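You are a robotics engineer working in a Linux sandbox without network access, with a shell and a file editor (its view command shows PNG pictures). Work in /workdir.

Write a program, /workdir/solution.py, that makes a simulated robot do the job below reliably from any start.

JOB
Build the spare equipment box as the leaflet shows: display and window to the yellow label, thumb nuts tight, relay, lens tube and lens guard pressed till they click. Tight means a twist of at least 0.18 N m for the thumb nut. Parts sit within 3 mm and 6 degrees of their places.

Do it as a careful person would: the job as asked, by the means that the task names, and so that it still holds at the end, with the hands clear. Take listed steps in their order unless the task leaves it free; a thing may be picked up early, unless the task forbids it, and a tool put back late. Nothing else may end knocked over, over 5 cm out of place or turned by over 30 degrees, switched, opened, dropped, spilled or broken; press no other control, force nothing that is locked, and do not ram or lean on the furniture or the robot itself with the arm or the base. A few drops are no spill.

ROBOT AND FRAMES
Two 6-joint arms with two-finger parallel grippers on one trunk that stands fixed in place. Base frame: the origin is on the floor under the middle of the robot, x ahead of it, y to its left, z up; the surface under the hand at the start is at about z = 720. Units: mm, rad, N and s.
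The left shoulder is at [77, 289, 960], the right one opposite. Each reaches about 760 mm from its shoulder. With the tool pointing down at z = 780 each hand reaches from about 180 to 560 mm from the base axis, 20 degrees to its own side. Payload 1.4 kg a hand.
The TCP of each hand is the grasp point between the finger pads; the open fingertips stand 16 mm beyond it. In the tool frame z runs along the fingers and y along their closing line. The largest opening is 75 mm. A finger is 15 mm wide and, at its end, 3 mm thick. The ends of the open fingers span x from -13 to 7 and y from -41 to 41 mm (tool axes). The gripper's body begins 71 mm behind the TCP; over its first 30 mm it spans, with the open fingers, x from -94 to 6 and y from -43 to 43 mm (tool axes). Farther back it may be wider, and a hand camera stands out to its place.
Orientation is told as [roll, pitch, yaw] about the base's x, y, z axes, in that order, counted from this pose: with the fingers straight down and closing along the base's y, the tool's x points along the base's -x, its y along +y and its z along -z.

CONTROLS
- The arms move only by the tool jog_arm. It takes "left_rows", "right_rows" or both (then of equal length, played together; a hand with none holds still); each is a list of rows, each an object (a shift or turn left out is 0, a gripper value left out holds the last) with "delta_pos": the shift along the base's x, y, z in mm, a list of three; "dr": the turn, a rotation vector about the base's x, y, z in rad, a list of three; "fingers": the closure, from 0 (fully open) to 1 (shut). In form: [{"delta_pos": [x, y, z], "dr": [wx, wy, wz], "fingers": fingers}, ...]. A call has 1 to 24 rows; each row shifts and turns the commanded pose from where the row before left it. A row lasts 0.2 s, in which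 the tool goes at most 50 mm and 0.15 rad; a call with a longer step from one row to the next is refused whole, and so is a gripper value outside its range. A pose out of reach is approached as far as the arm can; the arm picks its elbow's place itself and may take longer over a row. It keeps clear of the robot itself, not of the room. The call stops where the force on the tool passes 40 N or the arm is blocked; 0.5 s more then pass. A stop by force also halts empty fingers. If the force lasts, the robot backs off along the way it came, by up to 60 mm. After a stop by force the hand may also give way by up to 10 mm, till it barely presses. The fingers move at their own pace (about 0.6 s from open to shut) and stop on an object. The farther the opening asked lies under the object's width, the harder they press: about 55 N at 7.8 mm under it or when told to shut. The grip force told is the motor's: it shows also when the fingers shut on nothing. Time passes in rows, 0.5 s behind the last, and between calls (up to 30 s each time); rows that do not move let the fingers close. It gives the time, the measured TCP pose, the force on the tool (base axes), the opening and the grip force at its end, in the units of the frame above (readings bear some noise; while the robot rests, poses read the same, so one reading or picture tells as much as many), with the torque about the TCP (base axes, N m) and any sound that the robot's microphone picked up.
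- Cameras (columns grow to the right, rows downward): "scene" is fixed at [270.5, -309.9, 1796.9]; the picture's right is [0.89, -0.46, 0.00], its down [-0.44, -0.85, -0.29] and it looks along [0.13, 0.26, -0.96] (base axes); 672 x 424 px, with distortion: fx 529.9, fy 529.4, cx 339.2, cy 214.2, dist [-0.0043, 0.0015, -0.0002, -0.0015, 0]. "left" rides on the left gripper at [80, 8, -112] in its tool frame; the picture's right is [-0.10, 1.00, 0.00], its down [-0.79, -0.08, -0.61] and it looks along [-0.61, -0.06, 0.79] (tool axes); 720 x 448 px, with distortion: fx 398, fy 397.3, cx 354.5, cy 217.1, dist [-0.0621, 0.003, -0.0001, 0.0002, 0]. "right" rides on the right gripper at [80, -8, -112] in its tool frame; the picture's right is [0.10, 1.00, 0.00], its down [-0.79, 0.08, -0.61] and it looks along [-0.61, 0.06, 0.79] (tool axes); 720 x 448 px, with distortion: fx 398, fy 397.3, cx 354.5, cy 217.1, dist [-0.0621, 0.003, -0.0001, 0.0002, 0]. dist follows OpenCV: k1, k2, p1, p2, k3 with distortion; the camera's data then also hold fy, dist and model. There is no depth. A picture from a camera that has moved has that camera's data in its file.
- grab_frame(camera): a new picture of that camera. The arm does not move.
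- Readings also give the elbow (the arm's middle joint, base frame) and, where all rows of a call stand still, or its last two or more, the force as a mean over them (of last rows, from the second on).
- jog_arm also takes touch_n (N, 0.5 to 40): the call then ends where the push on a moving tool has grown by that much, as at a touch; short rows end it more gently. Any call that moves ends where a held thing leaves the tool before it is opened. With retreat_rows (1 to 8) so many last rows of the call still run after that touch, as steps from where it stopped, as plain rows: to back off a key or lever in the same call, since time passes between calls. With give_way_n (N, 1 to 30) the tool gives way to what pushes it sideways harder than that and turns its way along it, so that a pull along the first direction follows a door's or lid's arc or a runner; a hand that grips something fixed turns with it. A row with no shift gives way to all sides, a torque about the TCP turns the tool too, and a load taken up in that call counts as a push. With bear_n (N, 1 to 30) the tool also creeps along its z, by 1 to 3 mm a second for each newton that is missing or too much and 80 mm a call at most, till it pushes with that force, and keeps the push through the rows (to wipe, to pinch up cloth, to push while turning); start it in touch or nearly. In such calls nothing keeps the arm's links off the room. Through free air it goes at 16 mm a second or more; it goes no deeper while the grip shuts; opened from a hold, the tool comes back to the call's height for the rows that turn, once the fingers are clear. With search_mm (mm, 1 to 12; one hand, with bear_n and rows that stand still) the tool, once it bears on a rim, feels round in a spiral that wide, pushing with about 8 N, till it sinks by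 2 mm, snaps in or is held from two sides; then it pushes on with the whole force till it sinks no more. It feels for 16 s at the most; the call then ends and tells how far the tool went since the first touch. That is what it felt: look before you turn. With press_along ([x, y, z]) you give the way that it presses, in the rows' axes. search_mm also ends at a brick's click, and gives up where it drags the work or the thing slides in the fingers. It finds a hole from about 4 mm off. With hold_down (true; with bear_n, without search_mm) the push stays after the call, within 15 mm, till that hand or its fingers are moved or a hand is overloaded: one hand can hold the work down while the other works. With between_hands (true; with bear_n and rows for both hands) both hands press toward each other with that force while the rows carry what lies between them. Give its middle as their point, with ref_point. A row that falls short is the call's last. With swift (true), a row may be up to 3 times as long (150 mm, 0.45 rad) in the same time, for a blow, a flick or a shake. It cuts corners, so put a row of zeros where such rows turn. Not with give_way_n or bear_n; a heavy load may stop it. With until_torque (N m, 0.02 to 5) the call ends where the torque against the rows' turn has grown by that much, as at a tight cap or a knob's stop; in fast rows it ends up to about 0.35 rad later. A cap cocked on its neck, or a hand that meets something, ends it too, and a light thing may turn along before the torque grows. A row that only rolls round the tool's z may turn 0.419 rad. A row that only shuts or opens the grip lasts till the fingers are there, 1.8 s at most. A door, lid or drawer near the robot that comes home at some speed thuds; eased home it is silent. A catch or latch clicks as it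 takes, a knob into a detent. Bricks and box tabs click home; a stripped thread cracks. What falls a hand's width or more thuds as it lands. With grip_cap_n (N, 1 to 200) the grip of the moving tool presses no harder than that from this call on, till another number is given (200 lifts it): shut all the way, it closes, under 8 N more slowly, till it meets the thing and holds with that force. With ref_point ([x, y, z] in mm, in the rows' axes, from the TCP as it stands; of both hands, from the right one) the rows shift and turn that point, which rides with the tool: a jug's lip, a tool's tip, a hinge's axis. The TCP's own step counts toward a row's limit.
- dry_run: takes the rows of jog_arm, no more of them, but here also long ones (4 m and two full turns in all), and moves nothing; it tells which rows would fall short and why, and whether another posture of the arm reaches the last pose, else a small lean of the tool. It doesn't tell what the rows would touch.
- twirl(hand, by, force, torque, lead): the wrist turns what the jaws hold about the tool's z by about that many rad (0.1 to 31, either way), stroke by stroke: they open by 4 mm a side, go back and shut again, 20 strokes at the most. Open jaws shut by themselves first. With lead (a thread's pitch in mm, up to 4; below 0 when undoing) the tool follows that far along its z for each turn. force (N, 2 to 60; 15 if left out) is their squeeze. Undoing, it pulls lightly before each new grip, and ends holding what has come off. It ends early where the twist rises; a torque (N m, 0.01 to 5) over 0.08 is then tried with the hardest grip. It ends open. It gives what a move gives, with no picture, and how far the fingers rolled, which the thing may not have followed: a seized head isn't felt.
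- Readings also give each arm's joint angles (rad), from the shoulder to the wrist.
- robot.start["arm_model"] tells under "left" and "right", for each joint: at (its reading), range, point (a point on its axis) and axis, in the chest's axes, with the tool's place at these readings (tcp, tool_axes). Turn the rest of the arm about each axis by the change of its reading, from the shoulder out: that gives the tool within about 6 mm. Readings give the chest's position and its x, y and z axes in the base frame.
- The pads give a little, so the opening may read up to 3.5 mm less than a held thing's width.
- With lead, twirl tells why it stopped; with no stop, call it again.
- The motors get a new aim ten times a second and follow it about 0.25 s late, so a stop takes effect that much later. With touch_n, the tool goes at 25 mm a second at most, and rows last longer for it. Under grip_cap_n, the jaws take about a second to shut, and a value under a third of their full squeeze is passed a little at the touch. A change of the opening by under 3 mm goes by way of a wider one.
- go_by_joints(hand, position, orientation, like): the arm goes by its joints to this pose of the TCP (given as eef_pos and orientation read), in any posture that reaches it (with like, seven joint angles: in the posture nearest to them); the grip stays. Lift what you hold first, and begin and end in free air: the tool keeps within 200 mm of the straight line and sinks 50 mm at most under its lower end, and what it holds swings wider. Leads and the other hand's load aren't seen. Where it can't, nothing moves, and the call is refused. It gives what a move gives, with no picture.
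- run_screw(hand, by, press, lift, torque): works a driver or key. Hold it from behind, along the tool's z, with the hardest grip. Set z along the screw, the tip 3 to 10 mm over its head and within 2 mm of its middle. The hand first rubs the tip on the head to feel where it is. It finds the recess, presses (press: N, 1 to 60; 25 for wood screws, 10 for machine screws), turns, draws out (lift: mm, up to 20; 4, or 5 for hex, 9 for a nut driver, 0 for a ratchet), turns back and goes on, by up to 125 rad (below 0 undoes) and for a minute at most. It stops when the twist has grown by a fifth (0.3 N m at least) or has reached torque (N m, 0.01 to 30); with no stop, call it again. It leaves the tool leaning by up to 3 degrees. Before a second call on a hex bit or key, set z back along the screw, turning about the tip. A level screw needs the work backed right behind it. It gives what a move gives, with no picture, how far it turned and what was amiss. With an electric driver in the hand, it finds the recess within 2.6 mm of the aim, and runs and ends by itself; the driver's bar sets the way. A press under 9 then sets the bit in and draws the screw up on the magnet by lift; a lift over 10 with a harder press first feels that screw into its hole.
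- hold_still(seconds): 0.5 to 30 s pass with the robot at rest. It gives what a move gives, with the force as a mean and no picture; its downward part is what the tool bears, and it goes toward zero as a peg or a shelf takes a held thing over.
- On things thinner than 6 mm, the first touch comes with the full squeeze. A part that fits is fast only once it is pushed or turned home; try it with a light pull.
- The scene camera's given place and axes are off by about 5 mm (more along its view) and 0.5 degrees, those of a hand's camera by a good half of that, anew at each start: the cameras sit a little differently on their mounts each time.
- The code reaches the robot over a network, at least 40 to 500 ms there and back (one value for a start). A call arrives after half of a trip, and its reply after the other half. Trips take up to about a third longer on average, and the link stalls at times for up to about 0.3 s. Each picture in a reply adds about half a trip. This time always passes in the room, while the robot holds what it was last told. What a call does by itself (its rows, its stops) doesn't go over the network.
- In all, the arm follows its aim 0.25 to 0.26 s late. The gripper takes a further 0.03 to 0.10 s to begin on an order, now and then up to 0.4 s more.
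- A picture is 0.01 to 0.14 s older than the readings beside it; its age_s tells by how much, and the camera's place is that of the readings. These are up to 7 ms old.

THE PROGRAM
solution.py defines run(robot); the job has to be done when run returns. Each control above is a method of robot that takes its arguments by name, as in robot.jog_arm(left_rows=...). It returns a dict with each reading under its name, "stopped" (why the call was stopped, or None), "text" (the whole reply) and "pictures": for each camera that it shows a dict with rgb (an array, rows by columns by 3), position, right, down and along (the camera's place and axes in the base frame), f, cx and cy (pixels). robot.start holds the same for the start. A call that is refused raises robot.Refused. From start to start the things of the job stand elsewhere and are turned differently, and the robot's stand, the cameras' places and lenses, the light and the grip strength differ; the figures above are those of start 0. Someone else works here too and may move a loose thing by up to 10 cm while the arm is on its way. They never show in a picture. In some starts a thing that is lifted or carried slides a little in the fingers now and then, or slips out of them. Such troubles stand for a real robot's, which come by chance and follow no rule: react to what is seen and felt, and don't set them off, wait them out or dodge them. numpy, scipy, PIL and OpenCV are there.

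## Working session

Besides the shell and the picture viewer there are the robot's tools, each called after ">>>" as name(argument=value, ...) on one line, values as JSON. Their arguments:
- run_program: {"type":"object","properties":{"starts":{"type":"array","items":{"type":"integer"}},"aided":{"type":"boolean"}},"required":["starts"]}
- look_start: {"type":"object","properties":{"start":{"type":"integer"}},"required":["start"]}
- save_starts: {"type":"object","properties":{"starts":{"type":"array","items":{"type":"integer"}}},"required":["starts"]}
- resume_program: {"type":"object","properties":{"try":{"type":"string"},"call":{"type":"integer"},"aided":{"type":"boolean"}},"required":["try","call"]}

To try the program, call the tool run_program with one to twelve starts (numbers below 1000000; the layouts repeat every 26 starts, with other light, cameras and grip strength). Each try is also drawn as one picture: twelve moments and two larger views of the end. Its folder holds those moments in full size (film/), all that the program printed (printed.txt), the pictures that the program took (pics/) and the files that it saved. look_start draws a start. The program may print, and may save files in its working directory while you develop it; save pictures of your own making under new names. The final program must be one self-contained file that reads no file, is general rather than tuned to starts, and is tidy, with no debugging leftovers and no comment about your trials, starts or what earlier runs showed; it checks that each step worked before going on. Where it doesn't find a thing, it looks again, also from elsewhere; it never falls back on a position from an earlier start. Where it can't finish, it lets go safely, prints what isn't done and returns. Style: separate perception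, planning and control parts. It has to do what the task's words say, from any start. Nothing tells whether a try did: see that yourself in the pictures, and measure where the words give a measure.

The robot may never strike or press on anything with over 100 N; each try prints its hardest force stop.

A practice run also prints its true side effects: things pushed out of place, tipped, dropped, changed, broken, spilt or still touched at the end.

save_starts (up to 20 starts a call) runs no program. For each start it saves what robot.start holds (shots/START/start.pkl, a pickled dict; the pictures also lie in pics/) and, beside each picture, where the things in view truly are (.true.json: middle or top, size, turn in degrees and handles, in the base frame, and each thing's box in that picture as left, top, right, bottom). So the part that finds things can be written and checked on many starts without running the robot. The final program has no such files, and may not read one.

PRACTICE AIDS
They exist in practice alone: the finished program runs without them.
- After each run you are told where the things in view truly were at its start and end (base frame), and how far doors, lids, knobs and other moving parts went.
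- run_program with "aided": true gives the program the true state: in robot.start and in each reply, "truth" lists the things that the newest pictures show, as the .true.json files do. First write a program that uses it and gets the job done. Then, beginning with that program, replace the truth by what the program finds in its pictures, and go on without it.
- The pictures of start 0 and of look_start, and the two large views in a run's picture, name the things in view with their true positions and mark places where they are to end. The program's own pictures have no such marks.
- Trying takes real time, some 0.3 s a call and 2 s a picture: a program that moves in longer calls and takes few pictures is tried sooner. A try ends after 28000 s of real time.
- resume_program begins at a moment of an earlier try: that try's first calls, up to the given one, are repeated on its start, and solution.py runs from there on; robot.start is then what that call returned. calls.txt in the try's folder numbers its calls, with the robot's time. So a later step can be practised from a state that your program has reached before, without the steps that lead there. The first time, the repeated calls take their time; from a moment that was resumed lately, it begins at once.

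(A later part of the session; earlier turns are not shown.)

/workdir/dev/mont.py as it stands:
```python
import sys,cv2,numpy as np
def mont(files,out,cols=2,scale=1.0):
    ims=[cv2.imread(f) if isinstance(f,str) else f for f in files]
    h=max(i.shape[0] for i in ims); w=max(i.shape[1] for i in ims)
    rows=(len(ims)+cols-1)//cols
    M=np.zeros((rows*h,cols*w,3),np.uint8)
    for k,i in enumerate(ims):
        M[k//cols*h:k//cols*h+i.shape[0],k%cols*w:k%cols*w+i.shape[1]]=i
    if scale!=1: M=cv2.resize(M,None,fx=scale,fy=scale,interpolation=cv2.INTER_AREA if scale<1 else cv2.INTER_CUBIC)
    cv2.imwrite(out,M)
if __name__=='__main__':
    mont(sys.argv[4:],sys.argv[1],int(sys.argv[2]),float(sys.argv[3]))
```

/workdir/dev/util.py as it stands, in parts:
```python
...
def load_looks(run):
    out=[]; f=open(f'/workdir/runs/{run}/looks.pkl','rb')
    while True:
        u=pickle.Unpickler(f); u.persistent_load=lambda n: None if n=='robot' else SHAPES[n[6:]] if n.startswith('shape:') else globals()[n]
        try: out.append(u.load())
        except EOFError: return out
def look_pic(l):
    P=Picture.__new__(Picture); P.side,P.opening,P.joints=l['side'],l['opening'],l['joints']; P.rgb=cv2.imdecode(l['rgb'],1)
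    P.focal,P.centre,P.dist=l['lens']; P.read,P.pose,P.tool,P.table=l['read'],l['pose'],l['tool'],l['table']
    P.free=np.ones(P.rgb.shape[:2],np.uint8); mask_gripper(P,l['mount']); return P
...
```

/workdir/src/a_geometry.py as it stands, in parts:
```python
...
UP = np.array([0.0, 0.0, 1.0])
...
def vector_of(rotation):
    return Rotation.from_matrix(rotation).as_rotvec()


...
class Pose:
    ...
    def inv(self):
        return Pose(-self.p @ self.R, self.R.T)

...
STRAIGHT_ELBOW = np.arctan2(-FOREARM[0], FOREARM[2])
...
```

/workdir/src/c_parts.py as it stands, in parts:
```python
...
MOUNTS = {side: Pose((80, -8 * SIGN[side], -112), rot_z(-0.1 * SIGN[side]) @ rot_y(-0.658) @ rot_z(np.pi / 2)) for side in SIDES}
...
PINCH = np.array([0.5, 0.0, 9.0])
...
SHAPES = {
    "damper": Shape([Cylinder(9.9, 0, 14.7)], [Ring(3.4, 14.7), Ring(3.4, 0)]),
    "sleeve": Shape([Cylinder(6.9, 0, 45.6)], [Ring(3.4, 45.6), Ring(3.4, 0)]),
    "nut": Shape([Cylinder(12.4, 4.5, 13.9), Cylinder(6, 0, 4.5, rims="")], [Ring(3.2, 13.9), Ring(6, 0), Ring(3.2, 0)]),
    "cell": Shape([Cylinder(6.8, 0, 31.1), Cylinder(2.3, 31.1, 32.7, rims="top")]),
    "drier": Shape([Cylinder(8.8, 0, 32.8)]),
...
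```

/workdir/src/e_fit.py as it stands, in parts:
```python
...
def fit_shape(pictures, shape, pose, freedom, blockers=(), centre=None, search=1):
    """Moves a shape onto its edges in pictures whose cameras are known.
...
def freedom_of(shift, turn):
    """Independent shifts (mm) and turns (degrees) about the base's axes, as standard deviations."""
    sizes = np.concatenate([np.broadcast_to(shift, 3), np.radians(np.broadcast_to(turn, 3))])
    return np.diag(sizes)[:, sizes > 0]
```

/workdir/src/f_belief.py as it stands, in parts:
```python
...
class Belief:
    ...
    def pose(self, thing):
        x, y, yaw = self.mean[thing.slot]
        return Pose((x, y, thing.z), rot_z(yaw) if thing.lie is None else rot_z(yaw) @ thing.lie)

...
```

```bash
cd /workdir; cat dev/z.py; ls runs/032_start85/pics | sed -n 30,42p; python dev/z.py 032_start85 200 150 360 298 2 66 68 70 75; cat src/c_parts.py; sed -n 1,193p src/a_geometry.py | grep -nE "PINCH|FINGER|STRAIGHT|EASY" 
```

```text
# z.py run x0 y0 w h zoom call...
exec(open('/workdir/dev/lib.py').read())
run=sys.argv[1]; x0,y0,w,h,z=map(int,sys.argv[2:7]); calls=list(map(int,sys.argv[7:])); ims=[]
for l in load_looks(run):
    if l['call'] in calls:
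        P=look_pic(l); placed=[(SHAPES[k],p) for k,wh,p in l['things'] if wh in('table','built') and in_view(P,SHAPES[k],p)]
        if l['held']: placed.append((SHAPES[l['held'][0]],P.pose@l['held'][1]))
        im=draw(P,placed,z)[y0*z:(y0+h)*z,x0*z:(x0+w)*z].copy(); cv2.putText(im,str(l['call']),(4,16),0,0.6,(255,0,255),2); ims.append(im)
mont(ims,'/tmp/a.png',max(1,min(len(ims),1500//(w*z))))
030_left.png
033_left.json
033_left.png
035_left.json
035_left.png
038_left.json
038_left.png
041_right.json
041_right.png
044_right.json
044_right.png
046_right.json
046_right.png
# ======================================================================================
# Geometry: the gripper and the parts
# ======================================================================================

MOUNTS = {side: Pose((80, -8 * SIGN[side], -112), rot_z(-0.1 * SIGN[side]) @ rot_y(-0.658) @ rot_z(np.pi / 2)) for side in SIDES}
FULL_OPENING = 75.0
FINGER_TIP = 16.0
# Sections of a finger along the tool's z: z, its far side in x, its thickness.
FINGER = np.array([[16, -6, 2.2], [8, -13, 3.2], [0, -20, 4.3], [-12, -32, 6.7], [-30, -50, 14.7],
                   [-50, -85, 24], [-66, -94, 24]], float)
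FINGER_FRONT = 7.0
PINCH = np.array([0.5, 0.0, 9.0])


def finger_pieces(opening):
    """The corners of the convex pieces that make up both fingers, in the tool's frame."""
    for side, (a, b) in itertools.product((-1, 1), zip(FINGER, FINGER[1:])):
        yield np.array([(x, side * (opening / 2 + y), z) for z, far, thick in (a, b)
                        for x in (FINGER_FRONT, far) for y in (0, thick)])


STUDS = [(58.0 * i, 40.0 * j) for j in (1, -1) for i in (-1, 1)]
GAUGE_SEAT, RELAY_SEAT, CELL_SEAT, DRIER_SEAT = (0.0, -26.0), (-31.0, 29.3), (3.0, 29.3), (33.0, 29.3)
HOOD_HANDLE_Y, HOOD_SEAT_Z = 21.4, 38.9

SHAPES = {
    "damper": Shape([Cylinder(9.9, 0, 14.7)], [Ring(3.4, 14.7), Ring(3.4, 0)]),
    "sleeve": Shape([Cylinder(6.9, 0, 45.6)], [Ring(3.4, 45.6), Ring(3.4, 0)]),
    "nut": Shape([Cylinder(12.4, 4.5, 13.9), Cylinder(6, 0, 4.5, rims="")], [Ring(3.2, 13.9), Ring(6, 0), Ring(3.2, 0)]),
    "cell": Shape([Cylinder(6.8, 0, 31.1), Cylinder(2.3, 31.1, 32.7, rims="top")]),
    "drier": Shape([Cylinder(8.8, 0, 32.8)]),
    "relay": Shape([centred_box(23.1, 17.3, 0, 30.1)]),
    "tube": Shape([Cylinder(7.8, 0, 23.8)], [Ring(5.0, 23.8), Ring(5.0, 0)]),
    "guard": Shape([Cylinder(12.9, 0, 13.2)], [Ring(4.8, 13.2), Ring(8.3, 0)]),
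    "gauge": Shape([centred_box(69.3, 38.7, 0, 35.4), Cylinder(4.7, 35.4, 41.5)]),
    "plate": Shape([centred_box(139.8, 103.8, 0, 4.4, rims="top bottom"),
                    centred_box(77, 46.7, 4.4, 13.4, *GAUGE_SEAT), centred_box(30.7, 24.6, 4.4, 13.1, *RELAY_SEAT),
                    Cylinder(9.8, 4.4, 14.6, *CELL_SEAT), Cylinder(11.7, 4.4, 14.6, *DRIER_SEAT)],
                   [Ring(3.5, 4.4, x, y) for x, y in STUDS]
                   + [Ring(7.2, 14.6, *CELL_SEAT), Ring(9.2, 14.6, *DRIER_SEAT)],
                   [centred_box(70.4, 40, 4.4, 30, *GAUGE_SEAT)]),
    "bracket": Shape([centred_box(199.6, 104.7, 1.5, 19.3, rims="top")]
                     + [Cylinder(2.6, 19.3, 101.6, x, y) for x, y in STUDS]),
    "hood": Shape([centred_box(147.2, 112.3, 0, 49.6, rims="top"), centred_box(43.6, 14.6, 49.6, 66.9, 0, HOOD_HANDLE_Y)],
                  [Ring(3.9, 49.6, x, y) for x, y in STUDS] + [Ring(9.2, 49.6, *GAUGE_SEAT)]),
}


# The ways in which a part can lie when it is not upright: its top towards x or y, or downwards.
TOP_X, TOP_Y, TOP_DOWN = rot_y(np.pi / 2), rot_x(-np.pi / 2), rot_x(np.pi)
LIES = {"damper": [TOP_X], "sleeve": [TOP_X], "cell": [TOP_X], "drier": [TOP_X], "tube": [TOP_X],
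        "nut": [TOP_X, TOP_DOWN], "guard": [TOP_X, TOP_DOWN], "relay": [TOP_X, TOP_Y, TOP_DOWN],
        "gauge": [TOP_X, TOP_Y, TOP_Y.T, TOP_DOWN], "plate": [], "hood": [], "bracket": []}
LIKE_ENDS = ("damper", "sleeve", "drier", "tube")


def toppled(pose):
    return pose.lean > np.pi / 4


def is_large(kind):
    return SHAPES[kind].radius > 60


def resting_up(kind, pose):
    """The direction in a part's frame that points up once it has sunk onto its nearest face or side."""
    up = pose.R[2]
    if isinstance(SHAPES[kind].solids[0], Cylinder) and abs(up[2]) < np.sqrt(0.5):
        return unit(up * (1, 1, 0))
    return np.sign(up) * (np.arange(3) == np.abs(up).argmax())


def levelled(kind, pose):
    """The pose turned about the part's middle till it no longer leans."""
    turn = tipping(pose.R @ resting_up(kind, pose), UP)
    return pose.moved((0, 0, 0, *vector_of(turn)), pose(SHAPES[kind].middle))


def resting(kind, turn, place):
    """The pose of a part that is turned so and rests with its middle over this place."""
    shape = SHAPES[kind]
    return Pose(place - np.array([*(turn @ shape.middle)[:2], (shape.corners @ turn[2]).min()]), turn)


def footing(kind, pose):
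    """The place under a part's middle, at the height of its lowest point."""
    return np.array([*pose(SHAPES[kind].middle)[:2], pose(SHAPES[kind].corners)[:, 2].min()])


def head_up(kind, pose):
    """A part with two like ends that stands on its head counts as upright."""
    return pose @ Pose(SHAPES[kind].height * UP, TOP_DOWN) if kind in LIKE_ENDS and pose.lean > 0.75 * np.pi else pose


122:STRAIGHT_ELBOW = np.arctan2(-FOREARM[0], FOREARM[2])
123:EASY_ELBOW = STRAIGHT_ELBOW + 0.38
141:    return q[1] < 2.0 and STRAIGHT_ELBOW + 0.14 < q[2] < 2.55 and bool((np.abs(q[3:]) < (1.44, 1.4, 2.0)).all())
159:    elbow = bend + STRAIGHT_ELBOW
```

View /tmp/a.png

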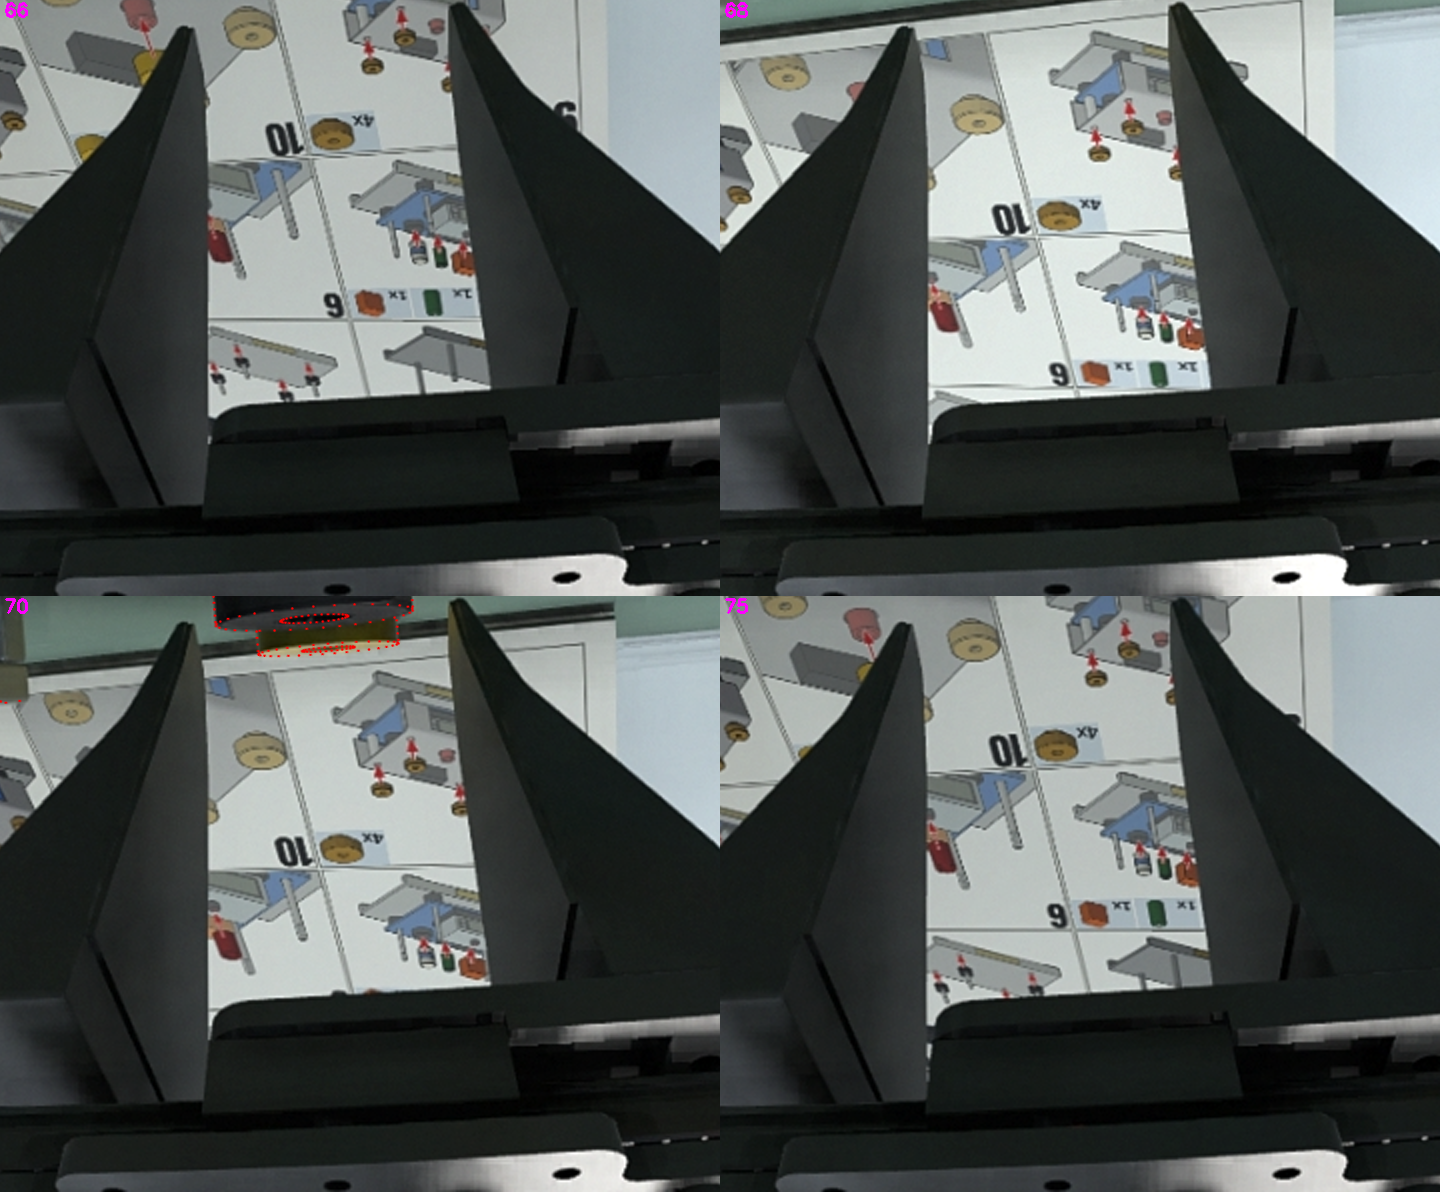

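```bash
cd /workdir; cat dev/lib.py | head -80; python dev/z.py 032_start85 200 60 360 200 2 68 70 75
```

```text
import glob,pickle,sys,os
os.environ['OPENBLAS_NUM_THREADS']='1'
sys.path.insert(0,'/workdir/dev')
for _f in sorted(glob.glob('/workdir/src/*.py')): exec(compile(open(_f).read(),_f,'exec'))
from mont import mont
np.set_printoptions(precision=2,suppress=True,linewidth=170)
exec(open('/workdir/dev/util.py').read())
```

View /tmp/a.png

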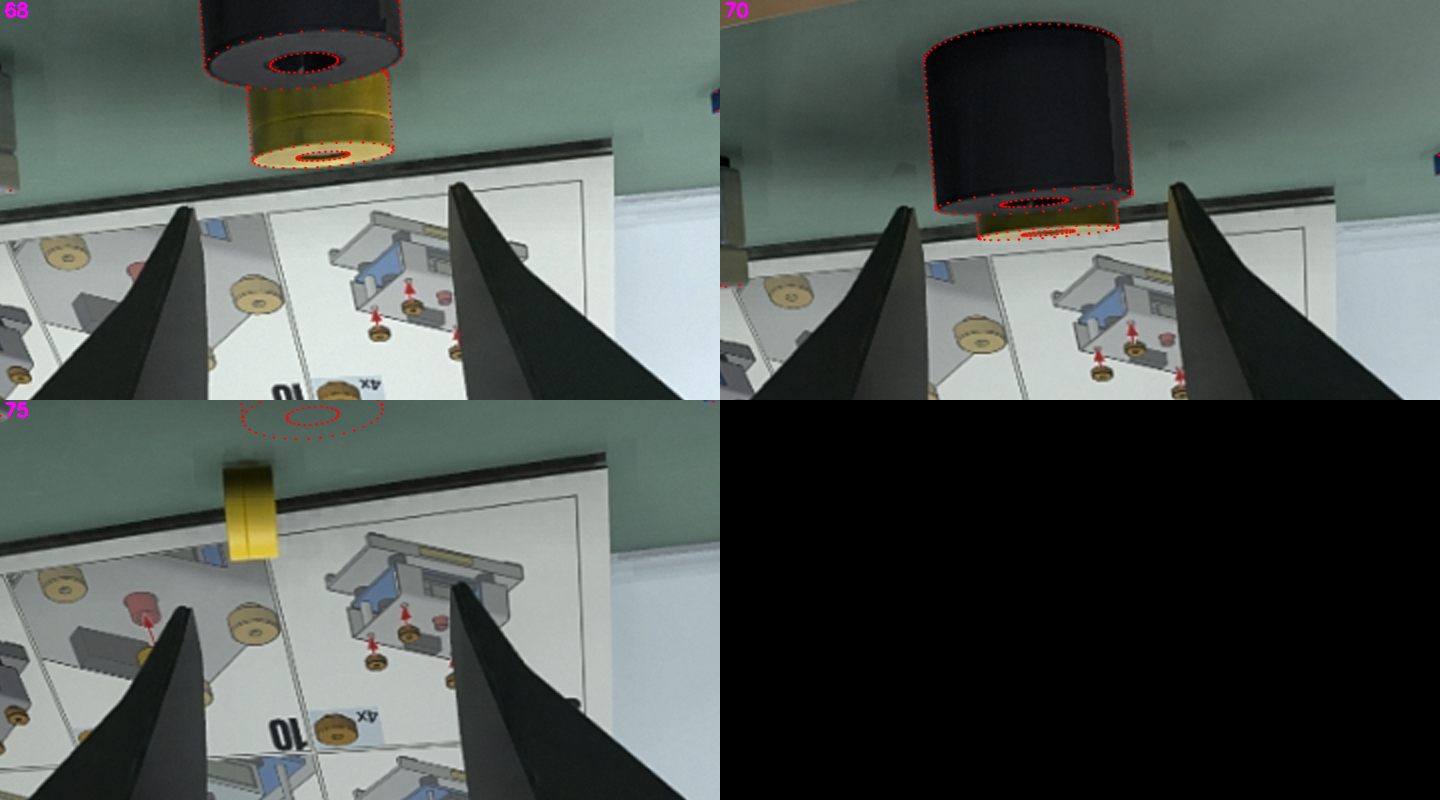

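```bash
cd /workdir; cat dev/util.py; sed -n 1,203p src/e_fit.py
```

```text
NAMES={'stud bracket':'bracket','damper':'damper','spacer sleeve':'sleeve','carrier plate':'plate','spare gauge':'gauge','backup cell':'cell','drier cartridge':'drier','hood':'hood','thumb nut':'nut','relay':'relay','lens tube':'tube','lens guard':'guard'}
def nominal_mount(side):
    s=1 if side=='left' else -1
    right=np.array([-0.10*s,1,0]); along=np.array([-0.61,-0.06*s,0.79]); down=np.array([-0.79,-0.08*s,-0.61])
    return Pose(MOUNTS[side].p,Rotation.from_matrix(np.array([right,down,along]).T).as_matrix())
def truth_of(L):
    T={}
    for l in L:
        for t in l['truth'] or []: T[(t['name'],tuple(t['centre']))]=t
    return [(NAMES[t['name']],upright(t['centre'][0],t['centre'][1],t['foot_top_z'][0],np.radians(t['yaw']))) for t in T.values()]
def pic_of(l):
    P=Picture(l['pic'],l['cam'],l['opening'])
    if l['cam']!='scene': mask_gripper(P,nominal_mount(l['cam']))
    return P
def draw(P,placed,z=1,blockers=(),gain=1.3,col=(0,0,255),im=None):
    if im is None:
        im=cv2.resize(cv2.convertScaleAbs(P.rgb[...,::-1].copy(),alpha=gain),None,fx=z,fy=z,interpolation=cv2.INTER_CUBIC)
    if placed:
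      e=expected_edges(P,placed,blockers,spacing=3 if z>1 else 4)
      for u in e.pixels: cv2.circle(im,(int(((u[0]+.5)*z-.5)*16),int(((u[1]+.5)*z-.5)*16)),10 if z<3 else 16,col,-1,cv2.LINE_AA,4)
    return im
def true_pose(P,truth,verbose=False):
    placed=[(SHAPES[n],p) for n,p in truth if n in SHAPES]
    f=fit_edges(P,placed,P.pose.p,freedom_of(8,3.0))
    P.pose=f.move.inv()@P.pose
    f=fit_edges(P,placed,P.on_level(P.centre-[0,100],720),freedom_of(5,1.5))
    P.pose=f.move.inv()@P.pose
    return f
def plane(P,T,o,a,b,ra,rb,s=4,gain=1.5,grid=10):
    A,B=np.meshgrid(np.arange(*ra,1/s),np.arange(*rb,1/s))
    X=T(np.array(o)+A[...,None]*np.array(a)+B[...,None]*np.array(b))
    im=cv2.convertScaleAbs(P.colours(P.project(X))[...,::-1].copy(),alpha=gain); ov=im.copy()
    for x in range(ra[0],ra[1],grid): cv2.line(ov,(int((x-ra[0])*s),0),(int((x-ra[0])*s),2000),(0,0,255) if x%50==0 else (0,255,255),1)
    for x in range(rb[0],rb[1],grid): cv2.line(ov,(0,int((x-rb[0])*s)),(2000,int((x-rb[0])*s)),(0,0,255) if x%50==0 else (0,255,255),1)
    im=cv2.addWeighted(im,0.6,ov,0.4,0)
    for x in range(ra[0],ra[1],2*grid): cv2.putText(im,str(x),(int((x-ra[0])*s),12),0,0.4,(255,0,255),1)
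    for x in range(rb[0],rb[1],grid): cv2.putText(im,str(x),(0,int((x-rb[0])*s)),0,0.4,(255,0,255),1)
    return im
ex,ey,ez=np.eye(3)
def survey_log(s):
    f=sorted(glob.glob(f'/workdir/runs/01[012]_start{s}/log.pkl'))[-1]; st,L=pickle.load(open(f,'rb')); T=[]
    for l in L:
        for t in l['truth']:
            if t['name'] in NAMES and not any(k[0]==NAMES[t['name']] and norm(k[1].p[:2]-t['centre'][:2])<3 for k in T):
                T.append((NAMES[t['name']],upright(t['centre'][0],t['centre'][1],t['foot_top_z'][0],np.radians(t['yaw']))))
    return st,L,T
def survey_pics(s):
    st,L,T=survey_log(s); Ps=[]; tw={}
    for side in SIDES:
        pairs=[(told_camera(l['pic']),tool_of(side,l['o'])@MOUNTS[side]) for l in L[1:] if l['cam']==side]
        tw[side]=np.median([[*(c.p-t.p),*vector_of(c.R@t.R.T)] for t,c in pairs],0)
    for l in L[1:]:
        side=l['cam']; t=told_camera(l['pic'])
        P=Picture(side,l['pic'],t.moved(tw[side],t.p)@MOUNTS[side].inv(),joints_of(side,l['o']),l['opening']); P.camera=side; mask_gripper(P,MOUNTS[side]); Ps.append(P)
    return st,MOUNTS,Ps,T,L[0]['pic']
def true_pics(s):
    st,told,Ps,T,S=survey_pics(s); poses,mean=pickle.load(open(f'/workdir/dev/cache/true{s}.pkl','rb'))
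    for P,(p,R) in zip(Ps,poses): P.pose=Pose(p,R)
    return st,told,Ps,T,S
def crop(P,X,r,out=64):
    u=P.project(X); h=r*P.focal[0]/P.pose.inv()(X)[2]
    g=np.stack(np.meshgrid(np.linspace(-h,h,out),np.linspace(-h,h,out)),-1)+u
    return P.colours(g).astype(np.uint8)[...,::-1].copy()
def set_tables(Ps):
    for side in SIDES:
        c=table_colour([P for P in Ps if P.camera==side])
        for P in Ps:
            if P.camera==side: P.table=c
def load_looks(run):
    out=[]; f=open(f'/workdir/runs/{run}/looks.pkl','rb')
    while True:
        u=pickle.Unpickler(f); u.persistent_load=lambda n: None if n=='robot' else SHAPES[n[6:]] if n.startswith('shape:') else globals()[n]
        try: out.append(u.load())
        except EOFError: return out
def look_pic(l):
    P=Picture.__new__(Picture); P.side,P.opening,P.joints=l['side'],l['opening'],l['joints']; P.rgb=cv2.imdecode(l['rgb'],1)
    P.focal,P.centre,P.dist=l['lens']; P.read,P.pose,P.tool,P.table=l['read'],l['pose'],l['tool'],l['table']
    P.free=np.ones(P.rgb.shape[:2],np.uint8); mask_gripper(P,l['mount']); return P
def load_ck(path):
    import zlib,io
    u=pickle.Unpickler(io.BytesIO(zlib.decompress(open(path,'rb').read()))); u.persistent_load=lambda n: None if n=='robot' else SHAPES[n[6:]] if n.startswith('shape:') else globals()[n]
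    return u.load()[0]
def mapped(s):
    st,_,Ps,T,S=survey_pics(s); B=Belief(); poses,B.mean,th=pickle.load(open(f'/workdir/dev/cache/map{s}.pkl','rb'))
    for P in Ps: B.aim(P)
    set_tables(Ps)
    for P,(p,R) in zip(Ps,poses): P.pose=Pose(p,R)
    for t,(k,w,z) in zip(B.things,th): t.where,t.z=w,z
    return B,Ps,T
def plan_picture(W,mark=None,z=0.6):
    H=W.clutter.plain.astype(np.float32); B=W.belief
    im=cv2.applyColorMap(np.sqrt(H*230).clip(0,255).astype(np.uint8),cv2.COLORMAP_JET); im[H==0]=(90,90,90); im[W.clutter.bare>0]=(40,40,40); im=cv2.resize(im,None,fx=z,fy=z,interpolation=0)
    for t in B.standing():
        for h in t.shape.hulls: cv2.polylines(im,[cv2.convexHull(np.round(FLOOR.cells(B.pose(t)(h))*z).astype(np.int32))],True,(0,0,255) if t.kind==mark and t.where=='table' else (255,255,255),1)
    for s in SIDES:
        for r in (480,700): cv2.circle(im,tuple((FLOOR.cells(ARM_BASE[s])*z).astype(int)),int(r*z),(0,120,0),1)
    return cv2.rotate(im,cv2.ROTATE_90_COUNTERCLOCKWISE)[:,::-1].copy()
def real_survey(run,first=0,n=30):
    "pictures of a scan as the program had them, and the truth"
    L=load_looks(run)[first:first+n]; Ps=[look_pic(l) for l in L]; T=[]; B=Belief()
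    for l in L:
        for t in l['truth']:
            if t['name'] in NAMES and not any(k[0]==NAMES[t['name']] and norm(k[1].p[:2]-t['centre'][:2])<3 for k in T):
                T.append((NAMES[t['name']],upright(t['centre'][0],t['centre'][1],t['foot_top_z'][0],np.radians(t['yaw']))))
    for P in Ps: B.aim(P)
    tc={side:table_colour([p for p in Ps if p.side==side]) for side in SIDES}
    for P in Ps: P.table=tc[P.side]
    return B,Ps,T
# ======================================================================================
# Perception: fitting shapes to edges
# ======================================================================================

DIRECTIONS = 8
EDGE_STAGES = {"rough": (5, (2.5, 2, 1.5, 1.2, 1, 0.8)), "fine": (2.5, (1, 0.8, 0.7, 0.7))}


def mask_gripper(picture, mount, margin=3):
    """Marks what the hand's own fingers and body cover. mount: the camera in the tool's frame."""
    free = np.ones_like(picture.free)
    body = np.array([(x, y, z) for x in (8, -94) for y in (-45, 45) for z in (-74, -85)], float)
    rack = np.array([(x, y, z) for x in (8, -94) for y in (-38, 38) for z in (-64, -75)], float)
    for piece in [*finger_pieces(picture.opening), body, rack]:
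        corners = picture.pixels(mount.inv()(piece))
        cv2.fillConvexPoly(free, cv2.convexHull(np.round(corners).astype(np.int32)), 0)
    free[[0, -1]] = free[:, [0, -1]] = 0
    picture.free = cv2.erode(free, np.ones((2 * margin + 1,) * 2, np.uint8))


def edge_layers(rgb, free):
    """For each of some directions, how clearly an edge with that normal shows at each pixel (0 to 255)."""
    image = cv2.GaussianBlur(rgb.astype(np.float32), (0, 0), 0.8)
    gx, gy = cv2.Sobel(image, -1, 1, 0, scale=1 / 8), cv2.Sobel(image, -1, 0, 1, scale=1 / 8)
    third = np.full((1, 3), 1 / 3)
    xx, xy, yy = (cv2.transform(a * b, third) for a, b in ((gx, gx), (gx, gy), (gy, gy)))
    floor = (1.0 + 0.012 * cv2.transform(image, third) + 0.5 * cv2.blur(np.sqrt(xx + yy), (15, 15))) ** 2
    for a in np.arange(DIRECTIONS, dtype=np.float32) * np.float32(np.pi / DIRECTIONS):
        across = xx * np.cos(a) ** 2 + xy * np.sin(2 * a) + yy * np.sin(a) ** 2
        clear = np.maximum(5 * across - 4 * (xx + yy), 0)
        yield (255 * clear / (clear + floor)).astype(np.uint8) * free


def layer_of(normals):
    return np.round(np.arctan2(normals[..., 1], normals[..., 0]) / np.pi * DIRECTIONS).astype(int) % DIRECTIONS


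@functools.lru_cache(5)
def edge_maps(picture):
    """The picture's edge layers, once nearly sharp and once spread by some pixels."""
    layers = list(edge_layers(picture.rgb, picture.free))
    return [np.array([cv2.blur(cv2.dilate(m, np.ones((n, n), np.uint8)), (wide, wide)) for m in layers])
            for n, wide in ((1, 3), (5, 5))]


@dataclass
class Edges:
    """Edge points of placed shapes as one picture should show them."""
    points: np.ndarray
    pixels: np.ndarray
    normals: np.ndarray
    group: np.ndarray

    def __len__(self):
        return len(self.points)


def visible(picture, points, blockers):
    """Which points the picture shows, given the shapes that stand in the way."""
    eye, local = picture.pose.p, picture.pose.inv()(points)
    keep, rays = picture.shows(picture.pixels(local)) & (local[:, 2] > 30), unit(points - eye)
    for shape, pose in blockers:
        middle = pose(shape.middle) - eye
        near = keep & (middle @ middle - (rays @ middle) ** 2 < shape.reach ** 2)
        if near.any():
            back = pose.inv()
            keep[near] = ~shape.hides(back(eye), back(points[near]))
    return keep


def expected_edges(picture, placed, blockers=(), spacing=4.0):
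    """placed and blockers are lists of (shape, pose); both hide edges, only the first gives some."""
    eye, points, ways, groups = picture.pose.p, [], [], []
    for number, (shape, pose) in enumerate(placed):
        local_eye = pose.inv()(eye)
        p, way, group = shape.edges(local_eye, spacing * norm(local_eye - shape.middle) / picture.focal[0])
        points.append(pose(p))
        ways.append(way @ pose.R.T)
        groups.append(group + 1000 * number)
    points, ways, groups = np.vstack(points), np.vstack(ways), np.concatenate(groups)
    keep = visible(picture, points, [*placed, *blockers])
    points, pixels = points[keep], picture.project(points[keep])
    along = unit(picture.project(points + 0.3 * ways[keep]) - pixels)
    return Edges(points, pixels, along[:, ::-1] * (1, -1), groups[keep])


def pixel_rates(picture, points, centre):
    """How the pixels of points move with a twist of them about centre: an array n x 2 x 6."""
    base = picture.project(points)
    shift = np.stack([(picture.project(points + 0.05 * e) - base) / 0.05 for e in np.eye(3)], -1)
    return np.concatenate([shift, np.cross((points - centre)[:, None], shift)], -1)


def edge_support(picture, pixels, normals, slack):
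    """The clearness (0 to 1) of edges at pixels (... x n x 2); with slack, within some pixels of them."""
    maps = edge_maps(picture)[int(slack)]
    u = np.clip(pixels[..., 0] + 0.5, 0, maps.shape[2] - 1).astype(np.int32)
    v = np.clip(pixels[..., 1] + 0.5, 0, maps.shape[1] - 1).astype(np.int32)
    return maps.ravel()[(layer_of(normals) * maps.shape[1] + v) * maps.shape[2] + u] / np.float32(255)


def edge_candidates(picture, edges, reach, most=4):
    """Looks along each normal. Gives the offsets of the clearest steps in colour and their weights."""
    offsets = np.arange(-reach - 1.5, reach + 1.6, 0.5)
    normal = edges.normals[:, None, None]
    grid = (edges.pixels[:, None, None] + offsets[:, None, None] * normal
            + np.array([-1.2, 0, 1.2])[:, None] * normal[..., ::-1] * (1, -1))
    profile = picture.colours(grid).mean(2)
    step = np.sqrt(((profile[:, 3:] - profile[:, :-3]) ** 2).mean(2))
    step = (step[:, 1:] + step[:, :-1]) / 2
    floor = 2.5 + 0.03 * profile[:, 2:-2].mean(2)
    a, b, c = step[:, :-2], step[:, 1:-1], step[:, 2:]
    strongest = cv2.dilate(step, np.ones((1, 11), np.uint8))[:, 1:-1]
    weight = (b >= a) * (b > c) * b ** 2 / (b ** 2 + floor[:, 1:-1] ** 2) * np.minimum(1.6 * b / (strongest + 1e-6), 1) ** 2
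    weight = weight * picture.shows(grid[:, 3:-3, 1])
    place = offsets[3:-3] + 0.25 * (a - c) / np.minimum(a - 2 * b + c, -1e-6)
    best = np.argsort(-weight, 1)[:, :most]
    weight = np.take_along_axis(weight, best, 1)
    return np.take_along_axis(place, best, 1) * (weight > 0), weight


def settle(rates, offsets, weights, start, widths, pull):
    """Robust least squares for rates @ x = one of each row's offsets, with a unit prior about -pull."""
    x = start
    for width in widths:
        miss = offsets - (rates @ x)[:, None]
        share = weights * np.exp(-0.5 * (miss / width) ** 2)
        pick = share.argmax(1)[:, None]
        w = np.take_along_axis(share, pick, 1)[:, 0]
        target = np.take_along_axis(offsets, pick, 1)[:, 0]
        information = (rates.T * w) @ rates / max(width, 1.0) ** 2 + np.eye(len(x))
        x = np.linalg.solve(information, (rates.T * w) @ target / max(width, 1.0) ** 2 - pull)
    return x, agreement(rates @ x, offsets, weights, widths[-1]), information


def agreement(moved, offsets, weights, width):
    return (weights * np.exp(-0.5 * ((offsets - moved[:, None]) / width) ** 2)).max(1)


@dataclass
class Fit:
    """A shape's pose as seen, the share of its edges that show there, and their number."""
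    pose: Pose
    score: float = 0.0
    count: int = 0

    @property
    def weight(self):
        return self.score * self.count / (self.count + 25)


def fit_shape(pictures, shape, pose, freedom, blockers=(), centre=None, search=1):
    """Moves a shape onto its edges in pictures whose cameras are known.

    freedom (6 x k) holds the twists about centre that are one standard deviation each.
    It is first sought in as many pictures as `search` says."""
    centre = pose(shape.middle) if centre is None else centre
    total, fit = np.zeros(freedom.shape[1]), Fit(pose)
    for stage in ("search", "rough", "fine", "fine")[0 if search else 1:]:
        views = [(p, expected_edges(p, [(shape, fit.pose)], blockers)) for p in pictures]
        views = [(p, e, pixel_rates(p, e.points, centre + freedom[:3] @ total) @ freedom) for p, e in views if len(e) > 5]
        if not views:
            return Fit(pose)
        if stage == "search":
            total = search_edges(sorted(views, key=lambda view: -len(view[1]))[:search])
        else:
            reach, widths = EDGE_STAGES[stage]
            across = np.vstack([(e.normals[:, :, None] * rates).sum(1) for _, e, rates in views])
            offsets, weights = map(np.vstack, zip(*[edge_candidates(p, e, reach) for p, e, _ in views]))
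            step, share, _ = settle(across, offsets, weights, 0 * total, widths, total)
            total, fit.score, fit.count = total + step, float(share.mean()), len(share)
        fit.pose = pose.moved(freedom @ total, centre)
    return fit


def search_edges(views):
    """The best of many trial moves, drawn ever closer round the best ones so far.

    views holds pictures, each with its expected edges and the rates at which their pixels move."""
    draw = np.random.default_rng(0)
    picks = [draw.permutation(len(edges))[:max(160 // len(views), 70)] for _, edges, _ in views]
    rates = np.vstack([view[2][some] for view, some in zip(views, picks)])
    _, wide, ways = np.linalg.svd(rates.reshape(2 * len(rates), -1) / np.sqrt(len(rates)), full_matrices=False)
    k = int(min((wide > 0.8).sum(), 6))
    if norm(wide[:k]) < 1.5:
        return np.zeros(rates.shape[2])
    views = [(picture, edges.pixels[some].astype(np.float32), edges.normals[some], (own[some] @ ways[:k].T).reshape(-1, k).T.astype(np.float32))
             for (picture, edges, own), some in zip(views, picks)]
    trials = np.vstack([np.zeros(k), 1.3 * draw.normal(size=(int(np.clip(25 * norm(wide[:k]) ** 1.5, 150, 4000)), k))])
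    for slack, radius in [(True, 3.0)] * (1 + 3 * (wide[k - 1] > 2 and k > 4)) + [(True, 1.5), (False, 0.8), (False, 0)]:
        support = sum(edge_support(picture, pixels + (trials.astype(np.float32) @ own).reshape(len(trials), -1, 2), normals, slack).sum(1)
                      for picture, pixels, normals, own in views)
        best = trials[np.argsort(0.004 * (trials ** 2).sum(1) - support / len(rates))[:8]]
        trials = np.vstack([best, best.repeat(30, 0) + draw.normal(size=(240, k)) * np.minimum(radius / wide[:k], 0.6)])
    return best[0] @ ways[:k]


def freedom_of(shift, turn):
    """Independent shifts (mm) and turns (degrees) about the base's axes, as standard deviations."""
    sizes = np.concatenate([np.broadcast_to(shift, 3), np.radians(np.broadcast_to(turn, 3))])
    return np.diag(sizes)[:, sizes > 0]
```

```bash
cd /workdir; cat > dev/t1.py <<'E'
exec(open('/workdir/dev/lib.py').read())
L=load_looks('032_start85')
for l in L:
    if l['call'] in (66,68,70):
        P=look_pic(l); p=[p for k,w,p in l['things'] if k=='guard'][0]
        others=[(SHAPES[k],q) for k,w,q in l['things'] if k!='guard' and w=='table']
        f=fit_shape([P],SHAPES['guard'],p,freedom_of(3,0),others)
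        print(l['call'],'guard',p.p,'fit',f.pose.p,f.score,'tool',l['tool'].p,'in tool',l['tool'].inv()(p.p+6.6*UP),l['tool'].inv()(f.pose.p+6.6*UP), 'elbow',l['joints'][2]-STRAIGHT_ELBOW)
        T=l['tool']; print(' corner',T((7,0,16)),T((-6,0,16)),'pinch',T(PINCH), 'mount',(l['mount'].p-MOUNTS['left'].p), np.degrees(vector_of(l['mount'].R@MOUNTS['left'].R.T)))
E
python dev/t1.py; grep -a -B12 -A6 "missed the" runs/032_start66/log.txt | cut -c1-240 | head -60
```

```text
66 guard [720.86  57.04 720.  ] fit [720.52  57.15 720.04] 0.8636003470003225 tool [708.22  58.77 785.14] in tool [39.93  1.12 44.65] [40.11  1.16 44.34] elbow 0.41982899213982694
 corner [716.86  56.88 770.08] [724.33  55.31 780.61] pinch [715.06  57.29 779.45] mount [-3.84 -2.74  0.48] [-0.06 -0.13 -0.01]
68 guard [720.84  57.05 720.  ] fit [722.08  56.77 719.79] 0.8731875392918291 tool [709.38  58.41 753.85] in tool [15.38  1.2  25.25] [14.8   1.19 26.4 ] elbow 0.3948289921398269
 corner [718.05  56.48 738.81] [725.5   54.92 749.35] pinch [716.23  56.91 748.17] mount [-3.86 -2.75  0.53] [-0.06 -0.12 -0.02]
70 guard [720.79  57.07 720.  ] fit [721.68  57.04 719.87] 0.6335871348122802 tool [708.75  58.67 739.79] in tool [ 3.58  1.01 17.54] [ 3.17  1.17 18.33] elbow 0.3878289921398269
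 corner [717.39  56.75 724.73] [724.86  55.19 735.26] pinch [715.59  57.18 734.11] mount [-3.88 -2.77  0.57] [-0.05 -0.12 -0.02]
[88 172s] clear_away gauge#6
[88 172s]  carry M(gauge#6 G(right w9.5 t0 h108 o30 c3.5 at[474. -32. 773.] ) -> P([302. -68. 720.] y136) h44)
[88 172s]   pick gauge#6 G(right w9.5 t0 h108 o30 c3.5 at[474. -32. 773.] )
[88 172s]    park left
[89 180s]      ~ jog_a r 21 [69.  40.4 43.7]  at [472.5, -30.7, 814.8] F [-2.2, -1.5, 0.2] M [-0.01, 0.05, -0.02] op 30.1  
[90 180s]      look bracket#0:0.69/211[ 1.1 -1.8] sleeve#11:0.90/16[ 0.8 -0.8] damper#1:0.89/66[ 0.4 -1.2] damper#2:0.93/57[ 1.2 -1.1] | low: damper#3:0.10/51 tool [473.7 -34.6 814.3]
[91 182s]      ~ jog_a r 3 [  0.1   2.1 -31.9]  at [472.1, -28.5, 783.2] F [-0.3, 0.2, 1.3] M [-0.05, 0.02, -0.03] op 30.1  
[92 182s]      look bracket#0:0.66/187[ 1.1 -1.8] sleeve#11:0.92/2[ 0.8 -0.8] damper#1:0.87/74[ 0.4 -1.2] damper#2:0.95/38[ 1.2 -1.1] | low:  tool [473.6 -32.8 782.4]
[93 183s]      ~ jog_a r 1 [-0.5  0.6 -9.1]  at [472.5, -28.1, 773.1] F [0.9, -0.9, 1.1] M [-0.01, 0.02, -0.02] op 30.1  
[94 183s]      look bracket#0:0.68/169[ 1.1 -1.8] damper#1:0.87/76[ 0.4 -1.2] damper#2:0.94/33[ 1.2 -1.1] nut#16:0.23/5[ 0.1 -0.7] | low:  tool [473.9 -32.4 772.7]
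[95 185s]      ~ jog_a r 2 [0. 0. 0.]  at [471.5, -27.4, 771.8] F [-2.7, -0.9, 0.3] M [-0.01, 0.02, 0.01] op 0.3  
[96 186s]      ~ jog_a r 2 [0. 0. 0.]  at [471.6, -27.5, 771.9] F [0.3, -0.1, 0.2] M [0.0, 0.01, 0.01] op 28.7  
[96 186s]    TROUBLE the fingers missed the gauge
[97 188s]   ~ jog_a r 4 [-0.7  0.3 38.9]  at [471.0, -27.4, 810.0] F [-5.3, -3.1, -0.1] M [0.02, -0.02, 0.03] op 28.7  
[97 188s] clear_away gauge#6
[97 188s]  carry M(gauge#6 G(right w9.5 t0 h108 o30 c3.5 at[474. -32. 773.] ) -> P([302. -68. 720.] y136) h44)
[97 188s]   pick gauge#6 G(right w9.5 t0 h108 o30 c3.5 at[474. -32. 773.] )
[97 188s]    park left
[98 191s]      ~ jog_a r 5 [ 0.8 -0.7  1.4]  at [472.1, -27.9, 814.5] F [0.0, 1.1, 1.8] M [-0.04, 0.01, -0.03] op 28.7  
[99 191s]      look bracket#0:0.65/198[ 1.1 -1.8] sleeve#11:0.86/22[ 0.8 -0.8] damper#1:0.89/66[ 0.4 -1.2] damper#2:0.94/57[ 1.2 -1.1] | low: damper#3:0.12/52 tool [472.4 -30.4 813.9]
[100 193s]      ~ jog_a r 3 [  1.1  -1.4 -31.6]  at [472.1, -28.8, 782.0] F [1.0, 0.6, 1.0] M [0.0, 0.05, 0.02] op 28.7  
[101 193s]      look sleeve#11:0.94/4[ 0.8 -0.8] bracket#0:0.64/173[ 1.1 -1.8] damper#1:0.87/74[ 0.5 -1.2] damper#2:0.93/44[ 1.2 -1.1] | low:  tool [472.4 -31.4 781.3]
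[102 195s]      ~ jog_a r 1 [ 0.5 -0.7 -8.4]  at [473.0, -29.4, 773.4] F [0.0, 0.3, 1.4] M [-0.03, 0.04, 0.0] op 28.7  
[103 195s]      look bracket#0:0.66/163[ 1.1 -1.8] damper#1:0.86/76[ 0.5 -1.2] damper#2:0.95/39[ 1.2 -1.1] damper#3:0.39/5[  5.9 -17.6] | low:  tool [473.  -31.5 772.8]
[104 196s]      ~ jog_a r 2 [0. 0. 0.]  at [472.3, -29.7, 772.2] F [-0.5, 0.0, 0.3] M [-0.03, 0.03, 0.04] op 0.1  
[105 198s]      ~ jog_a r 2 [0. 0. 0.]  at [473.0, -29.9, 772.5] F [-2.7, -2.1, -0.4] M [-0.03, -0.01, 0.0] op 28.7  
[105 198s]    TROUBLE the fingers missed the gauge
[105 198s] GAVE UP far gauge the fingers missed the gauge
[105 198s] DROP hood#15
[106 199s]   ~ jog_a r 4 [-0.1 -0.6 38.6]  at [473.6, -29.0, 810.6] F [3.7, 2.9, 0.0] M [0.0, 0.0, -0.04] op 28.7  
[106 199s] pick hood#15 G(right w44 t28 h6 o64 c2.0 at[ 619. -224.  790.] )
[106 199s]  park left
[107 205s]    ~ jog_a r 22 [ 146.5 -196.2   30.5]  at [621.3, -225.0, 843.9] F [3.2, 0.7, 1.1] M [-0.05, 0.07, 0.06] op 64.1  
[108 205s]    look hood#15:0.59/181[ 0.2 -1.5] relay#7:0.74/75 | low:  tool [ 619.5 -223.7  838.2]
```

```bash
cd /workdir; sed -n '/FAR damper/,/FAR gauge/p' runs/032_start66/log.txt | cut -c1-250; python dev/z.py 032_start66 0 0 720 448 1 90 92 94 99
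```

```text
[62 103s] FAR damper#1 648
[62 103s] clear_away damper#1
[62 103s]  make_way damper#1 [G(right w20 t46 h29 o40 c12.4 at[640.  19. 740.] ['gauge#6']) G(left w20 t50 h-25 o40 c12.6 at[639.  25. 739.] ['bracket#0']) G(left w20 t52 h-25 o40 c12.7 at[639.  25. 739.] ['bracket#0']) G(left w20 t50 h-10 o40 c12.9 
[62 103s]   clear_away gauge#6 [] [damper#1]
[62 103s]    carry M(gauge#6 G(right w9.5 t41 h24 o30 c5.2 at[640. -37. 774.] ) -> P([302. -68. 720.] y-131) h89)
[62 103s]     pick gauge#6 G(right w9.5 t41 h24 o30 c5.2 at[640. -37. 774.] )
[62 103s]      park left
[63 138s]        ~ jog_a r 22 [ 236.8  429.9 -132.4]  at [641.9, -38.5, 818.7] F [4.7, 2.8, 0.3] M [-0.07, 0.08, -0.03] op 28.9  
[64 138s]        look gauge#6:0.60/124[ 0.7 -2.6] damper#1:0.70/18[ 1.3 -2. ] bracket#0:0.57/60[ 1.1 -1.8] sleeve#14:0.66/76[ 1.5 -2.1] | low:  tool [641.6 -39.3 813. ]
[65 140s]        ~ jog_a r 3 [ -1.4   1.9 -30.8]  at [639.2, -35.7, 788.0] F [0.0, 0.4, 1.6] M [-0.03, 0.02, -0.03] op 28.9  
[66 140s]        look gauge#6:0.49/178[ 0.8 -2.6] damper#1:0.87/17[ 1.3 -2. ] relay#7:0.57/80 bracket#0:0.60/59[ 1.1 -1.8] | low:  tool [639.9 -38.1 783.1]
[67 142s]        ~ jog_a r 1 [-0.3  1.4 -8.9]  at [639.1, -34.2, 778.6] F [-10.5, -3.4, 1.0] M [-0.06, 0.06, -0.01] op 28.9  
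[68 142s]        look gauge#6:0.46/190[ 0.8 -2.5] damper#1:0.87/20[ 1.3 -2. ] relay#7:0.62/98 bracket#0:0.56/61[ 1.1 -1.8] | low:  tool [639.6 -36.3 773.8]
[69 144s]        ~ jog_a r 2 [0. 0. 0.]  at [640.0, -33.9, 778.7] F [-4.1, -1.3, 0.9] M [-0.03, -0.04, -0.02] op 8.7  
[70 144s]        look gauge#6:0.47/170[ 0.2 -1.7] damper#1:0.79/20[ 1.3 -2. ] relay#7:0.62/99 bracket#0:0.57/62[ 1.1 -1.8] | low:  tool [640.3 -36.2 773.6]
[71 146s]        ~ jog_a r 2 [ 0.8  0.5 19.8]  at [636.2, -35.2, 792.1] F [0.4, -0.6, -3.1] M [0.01, -0.03, 0.0] op 8.7  
[71 146s]     put_down M(gauge#6 G(right w9.5 t41 h24 o30 c5.2 at[640. -37. 774.] ) -> P([302. -68. 720.] y-131) h89)
[71 146s]      park left
[72 150s]        ~ jog_a r 24 [-338.9  -34.1   94.6]  at [472.4, -32.2, 929.5] F [-5.7, -2.1, 0.2] M [0.0, 0.0, 0.02] op 0.2 stopped in row 16 (right hand): the held thing left the tool; the commanded pose is now the measured one heard: thud | stoppe
[72 150s]      TROUBLE the gauge slipped from the fingers
[72 150s] clear_away damper#1
[72 150s]  carry M(damper#1 G(right w20 t46 h29 o40 c2.4 at[640.  19. 740.] ) -> P([410. -68. 720.] y5) h34)
[72 150s]   pick damper#1 G(right w20 t46 h29 o40 c2.4 at[640.  19. 740.] )
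[72 150s]    park left
[73 153s]      ~ jog_a r 11 [ 168.1   52.6 -137.8]  at [641.1, 21.9, 790.7] F [-9.7, -5.6, 2.1] M [-0.02, 0.03, 0.01] op 40.1  
[74 153s]      look damper#1:0.87/84[ 1.3 -2. ] sleeve#14:0.64/92[ 1.5 -2. ] bracket#0:0.42/114[ 1.1 -1.8] plate#5:0.87/180[ 2.6 -2.3] | low:  tool [640.7  20.5 785.6]
[75 155s]      ~ jog_a r 3 [ -0.6  -0.6 -30.7]  at [640.3, 20.2, 763.7] F [5.8, 2.3, 0.2] M [-0.03, 0.07, 0.0] op 40.1  
[76 155s]      look damper#1:0.86/86[ 1.3 -2. ] sleeve#14:0.65/41[ 1.4 -2.1] bracket#0:0.55/120[ 1.1 -1.7] plate#5:0.86/176[ 2.6 -2.3] | low:  tool [639.5  19.8 757.7]
[77 157s]      ~ jog_a r 2 [  0.2  -0.9 -16.9]  at [639.8, 19.0, 746.0] F [-1.7, -1.0, 0.2] M [-0.04, 0.03, 0.01] op 40.1  
[78 157s]      look damper#1:0.85/87[ 1.3 -2. ] sleeve#14:0.47/23[ 1.4 -2.1] bracket#0:0.62/112[ 1.1 -1.7] plate#5:0.74/144[ 2.6 -2.3] | low:  tool [638.9  19.6 740.1]
[79 159s]      ~ jog_a r 2 [0. 0. 0.]  at [640.6, 19.2, 746.0] F [-3.6, -2.3, 0.9] M [-0.02, -0.01, -0.01] op 18.5  
[80 159s]      look damper#1:0.88/56[ 1.6 -1.9] sleeve#14:0.60/42[ 1.4 -2.1] bracket#0:0.64/112[ 1.1 -1.7] plate#5:0.74/142[ 2.5 -2.3] | low:  tool [639.7  19.4 739.9]
[81 161s]      ~ jog_a r 2 [ 0.3 -0.1 20. ]  at [641.2, 18.8, 763.3] F [6.1, 4.0, -1.7] M [0.04, -0.02, -0.04] op 18.5  
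[81 161s]   put_down M(damper#1 G(right w20 t46 h29 o40 c2.4 at[640.  19. 740.] ) -> P([410. -68. 720.] y5) h34)
[81 161s]    park left
[82 166s]      ~ jog_a r 24 [-238.9  -90.1    0.4]  at [401.2, -70.3, 764.9] F [0.4, -1.5, 2.4] M [-0.05, 0.06, -0.01] op 18.5  
[83 166s]      look sleeve#11:0.65/90[ 0.9 -0.7] nut#19:0.46/84[69.9 -8.8] damper#2:0.90/76[ 1.2 -1.1] damper#4:0.14/54[ 15.3 -13.4] | low: damper#3:0.10/40 plate#5:0.22/83 tool [403.8 -73.4 761. ]
[83 166s]      held P([409.3 -69.2 741.3] y4) true [408.0, -69.0] [742.0, 757.0] yaw 110.0 tilt 0 [([530.0, 8.0], -90.0)]
[84 168s]      ~ jog_a r 2 [  0.2   1.3 -18.2]  at [401.1, -69.4, 745.3] F [-1.1, -2.0, 2.2] M [-0.04, 0.04, -0.01] op 18.5  
[85 170s]      ~ jog_a r 2 [ 0.6 -0.  -3.5]  at [402.2, -69.7, 742.7] F [-2.4, -1.7, 3.3] M [-0.05, 0.06, -0.02] op 18.2  
[86 171s]      ~ jog_a r 2 [0. 0. 0.]  at [402.3, -69.8, 742.9] F [0.6, -0.9, 1.1] M [0.02, 0.03, 0.01] op 30.1  
[87 172s]      ~ jog_a r 3 [ 0.1 -0.4 26.1]  at [403.2, -70.6, 768.9] F [-0.5, -0.5, -2.1] M [0.02, -0.02, 0.0] op 30.1  
[88 172s]      look damper#1:0.88/85[ 0.2 -1.3] sleeve#11:0.68/90[ 0.8 -0.8] nut#19:0.60/84[69.9 -8.8] damper#2:0.88/76[ 1.2 -1.1] | low: damper#3:0.11/40 damper#4:0.16/57 tool [404.9 -72.1 764.9]
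[88 172s] FAR gauge#6 493
```

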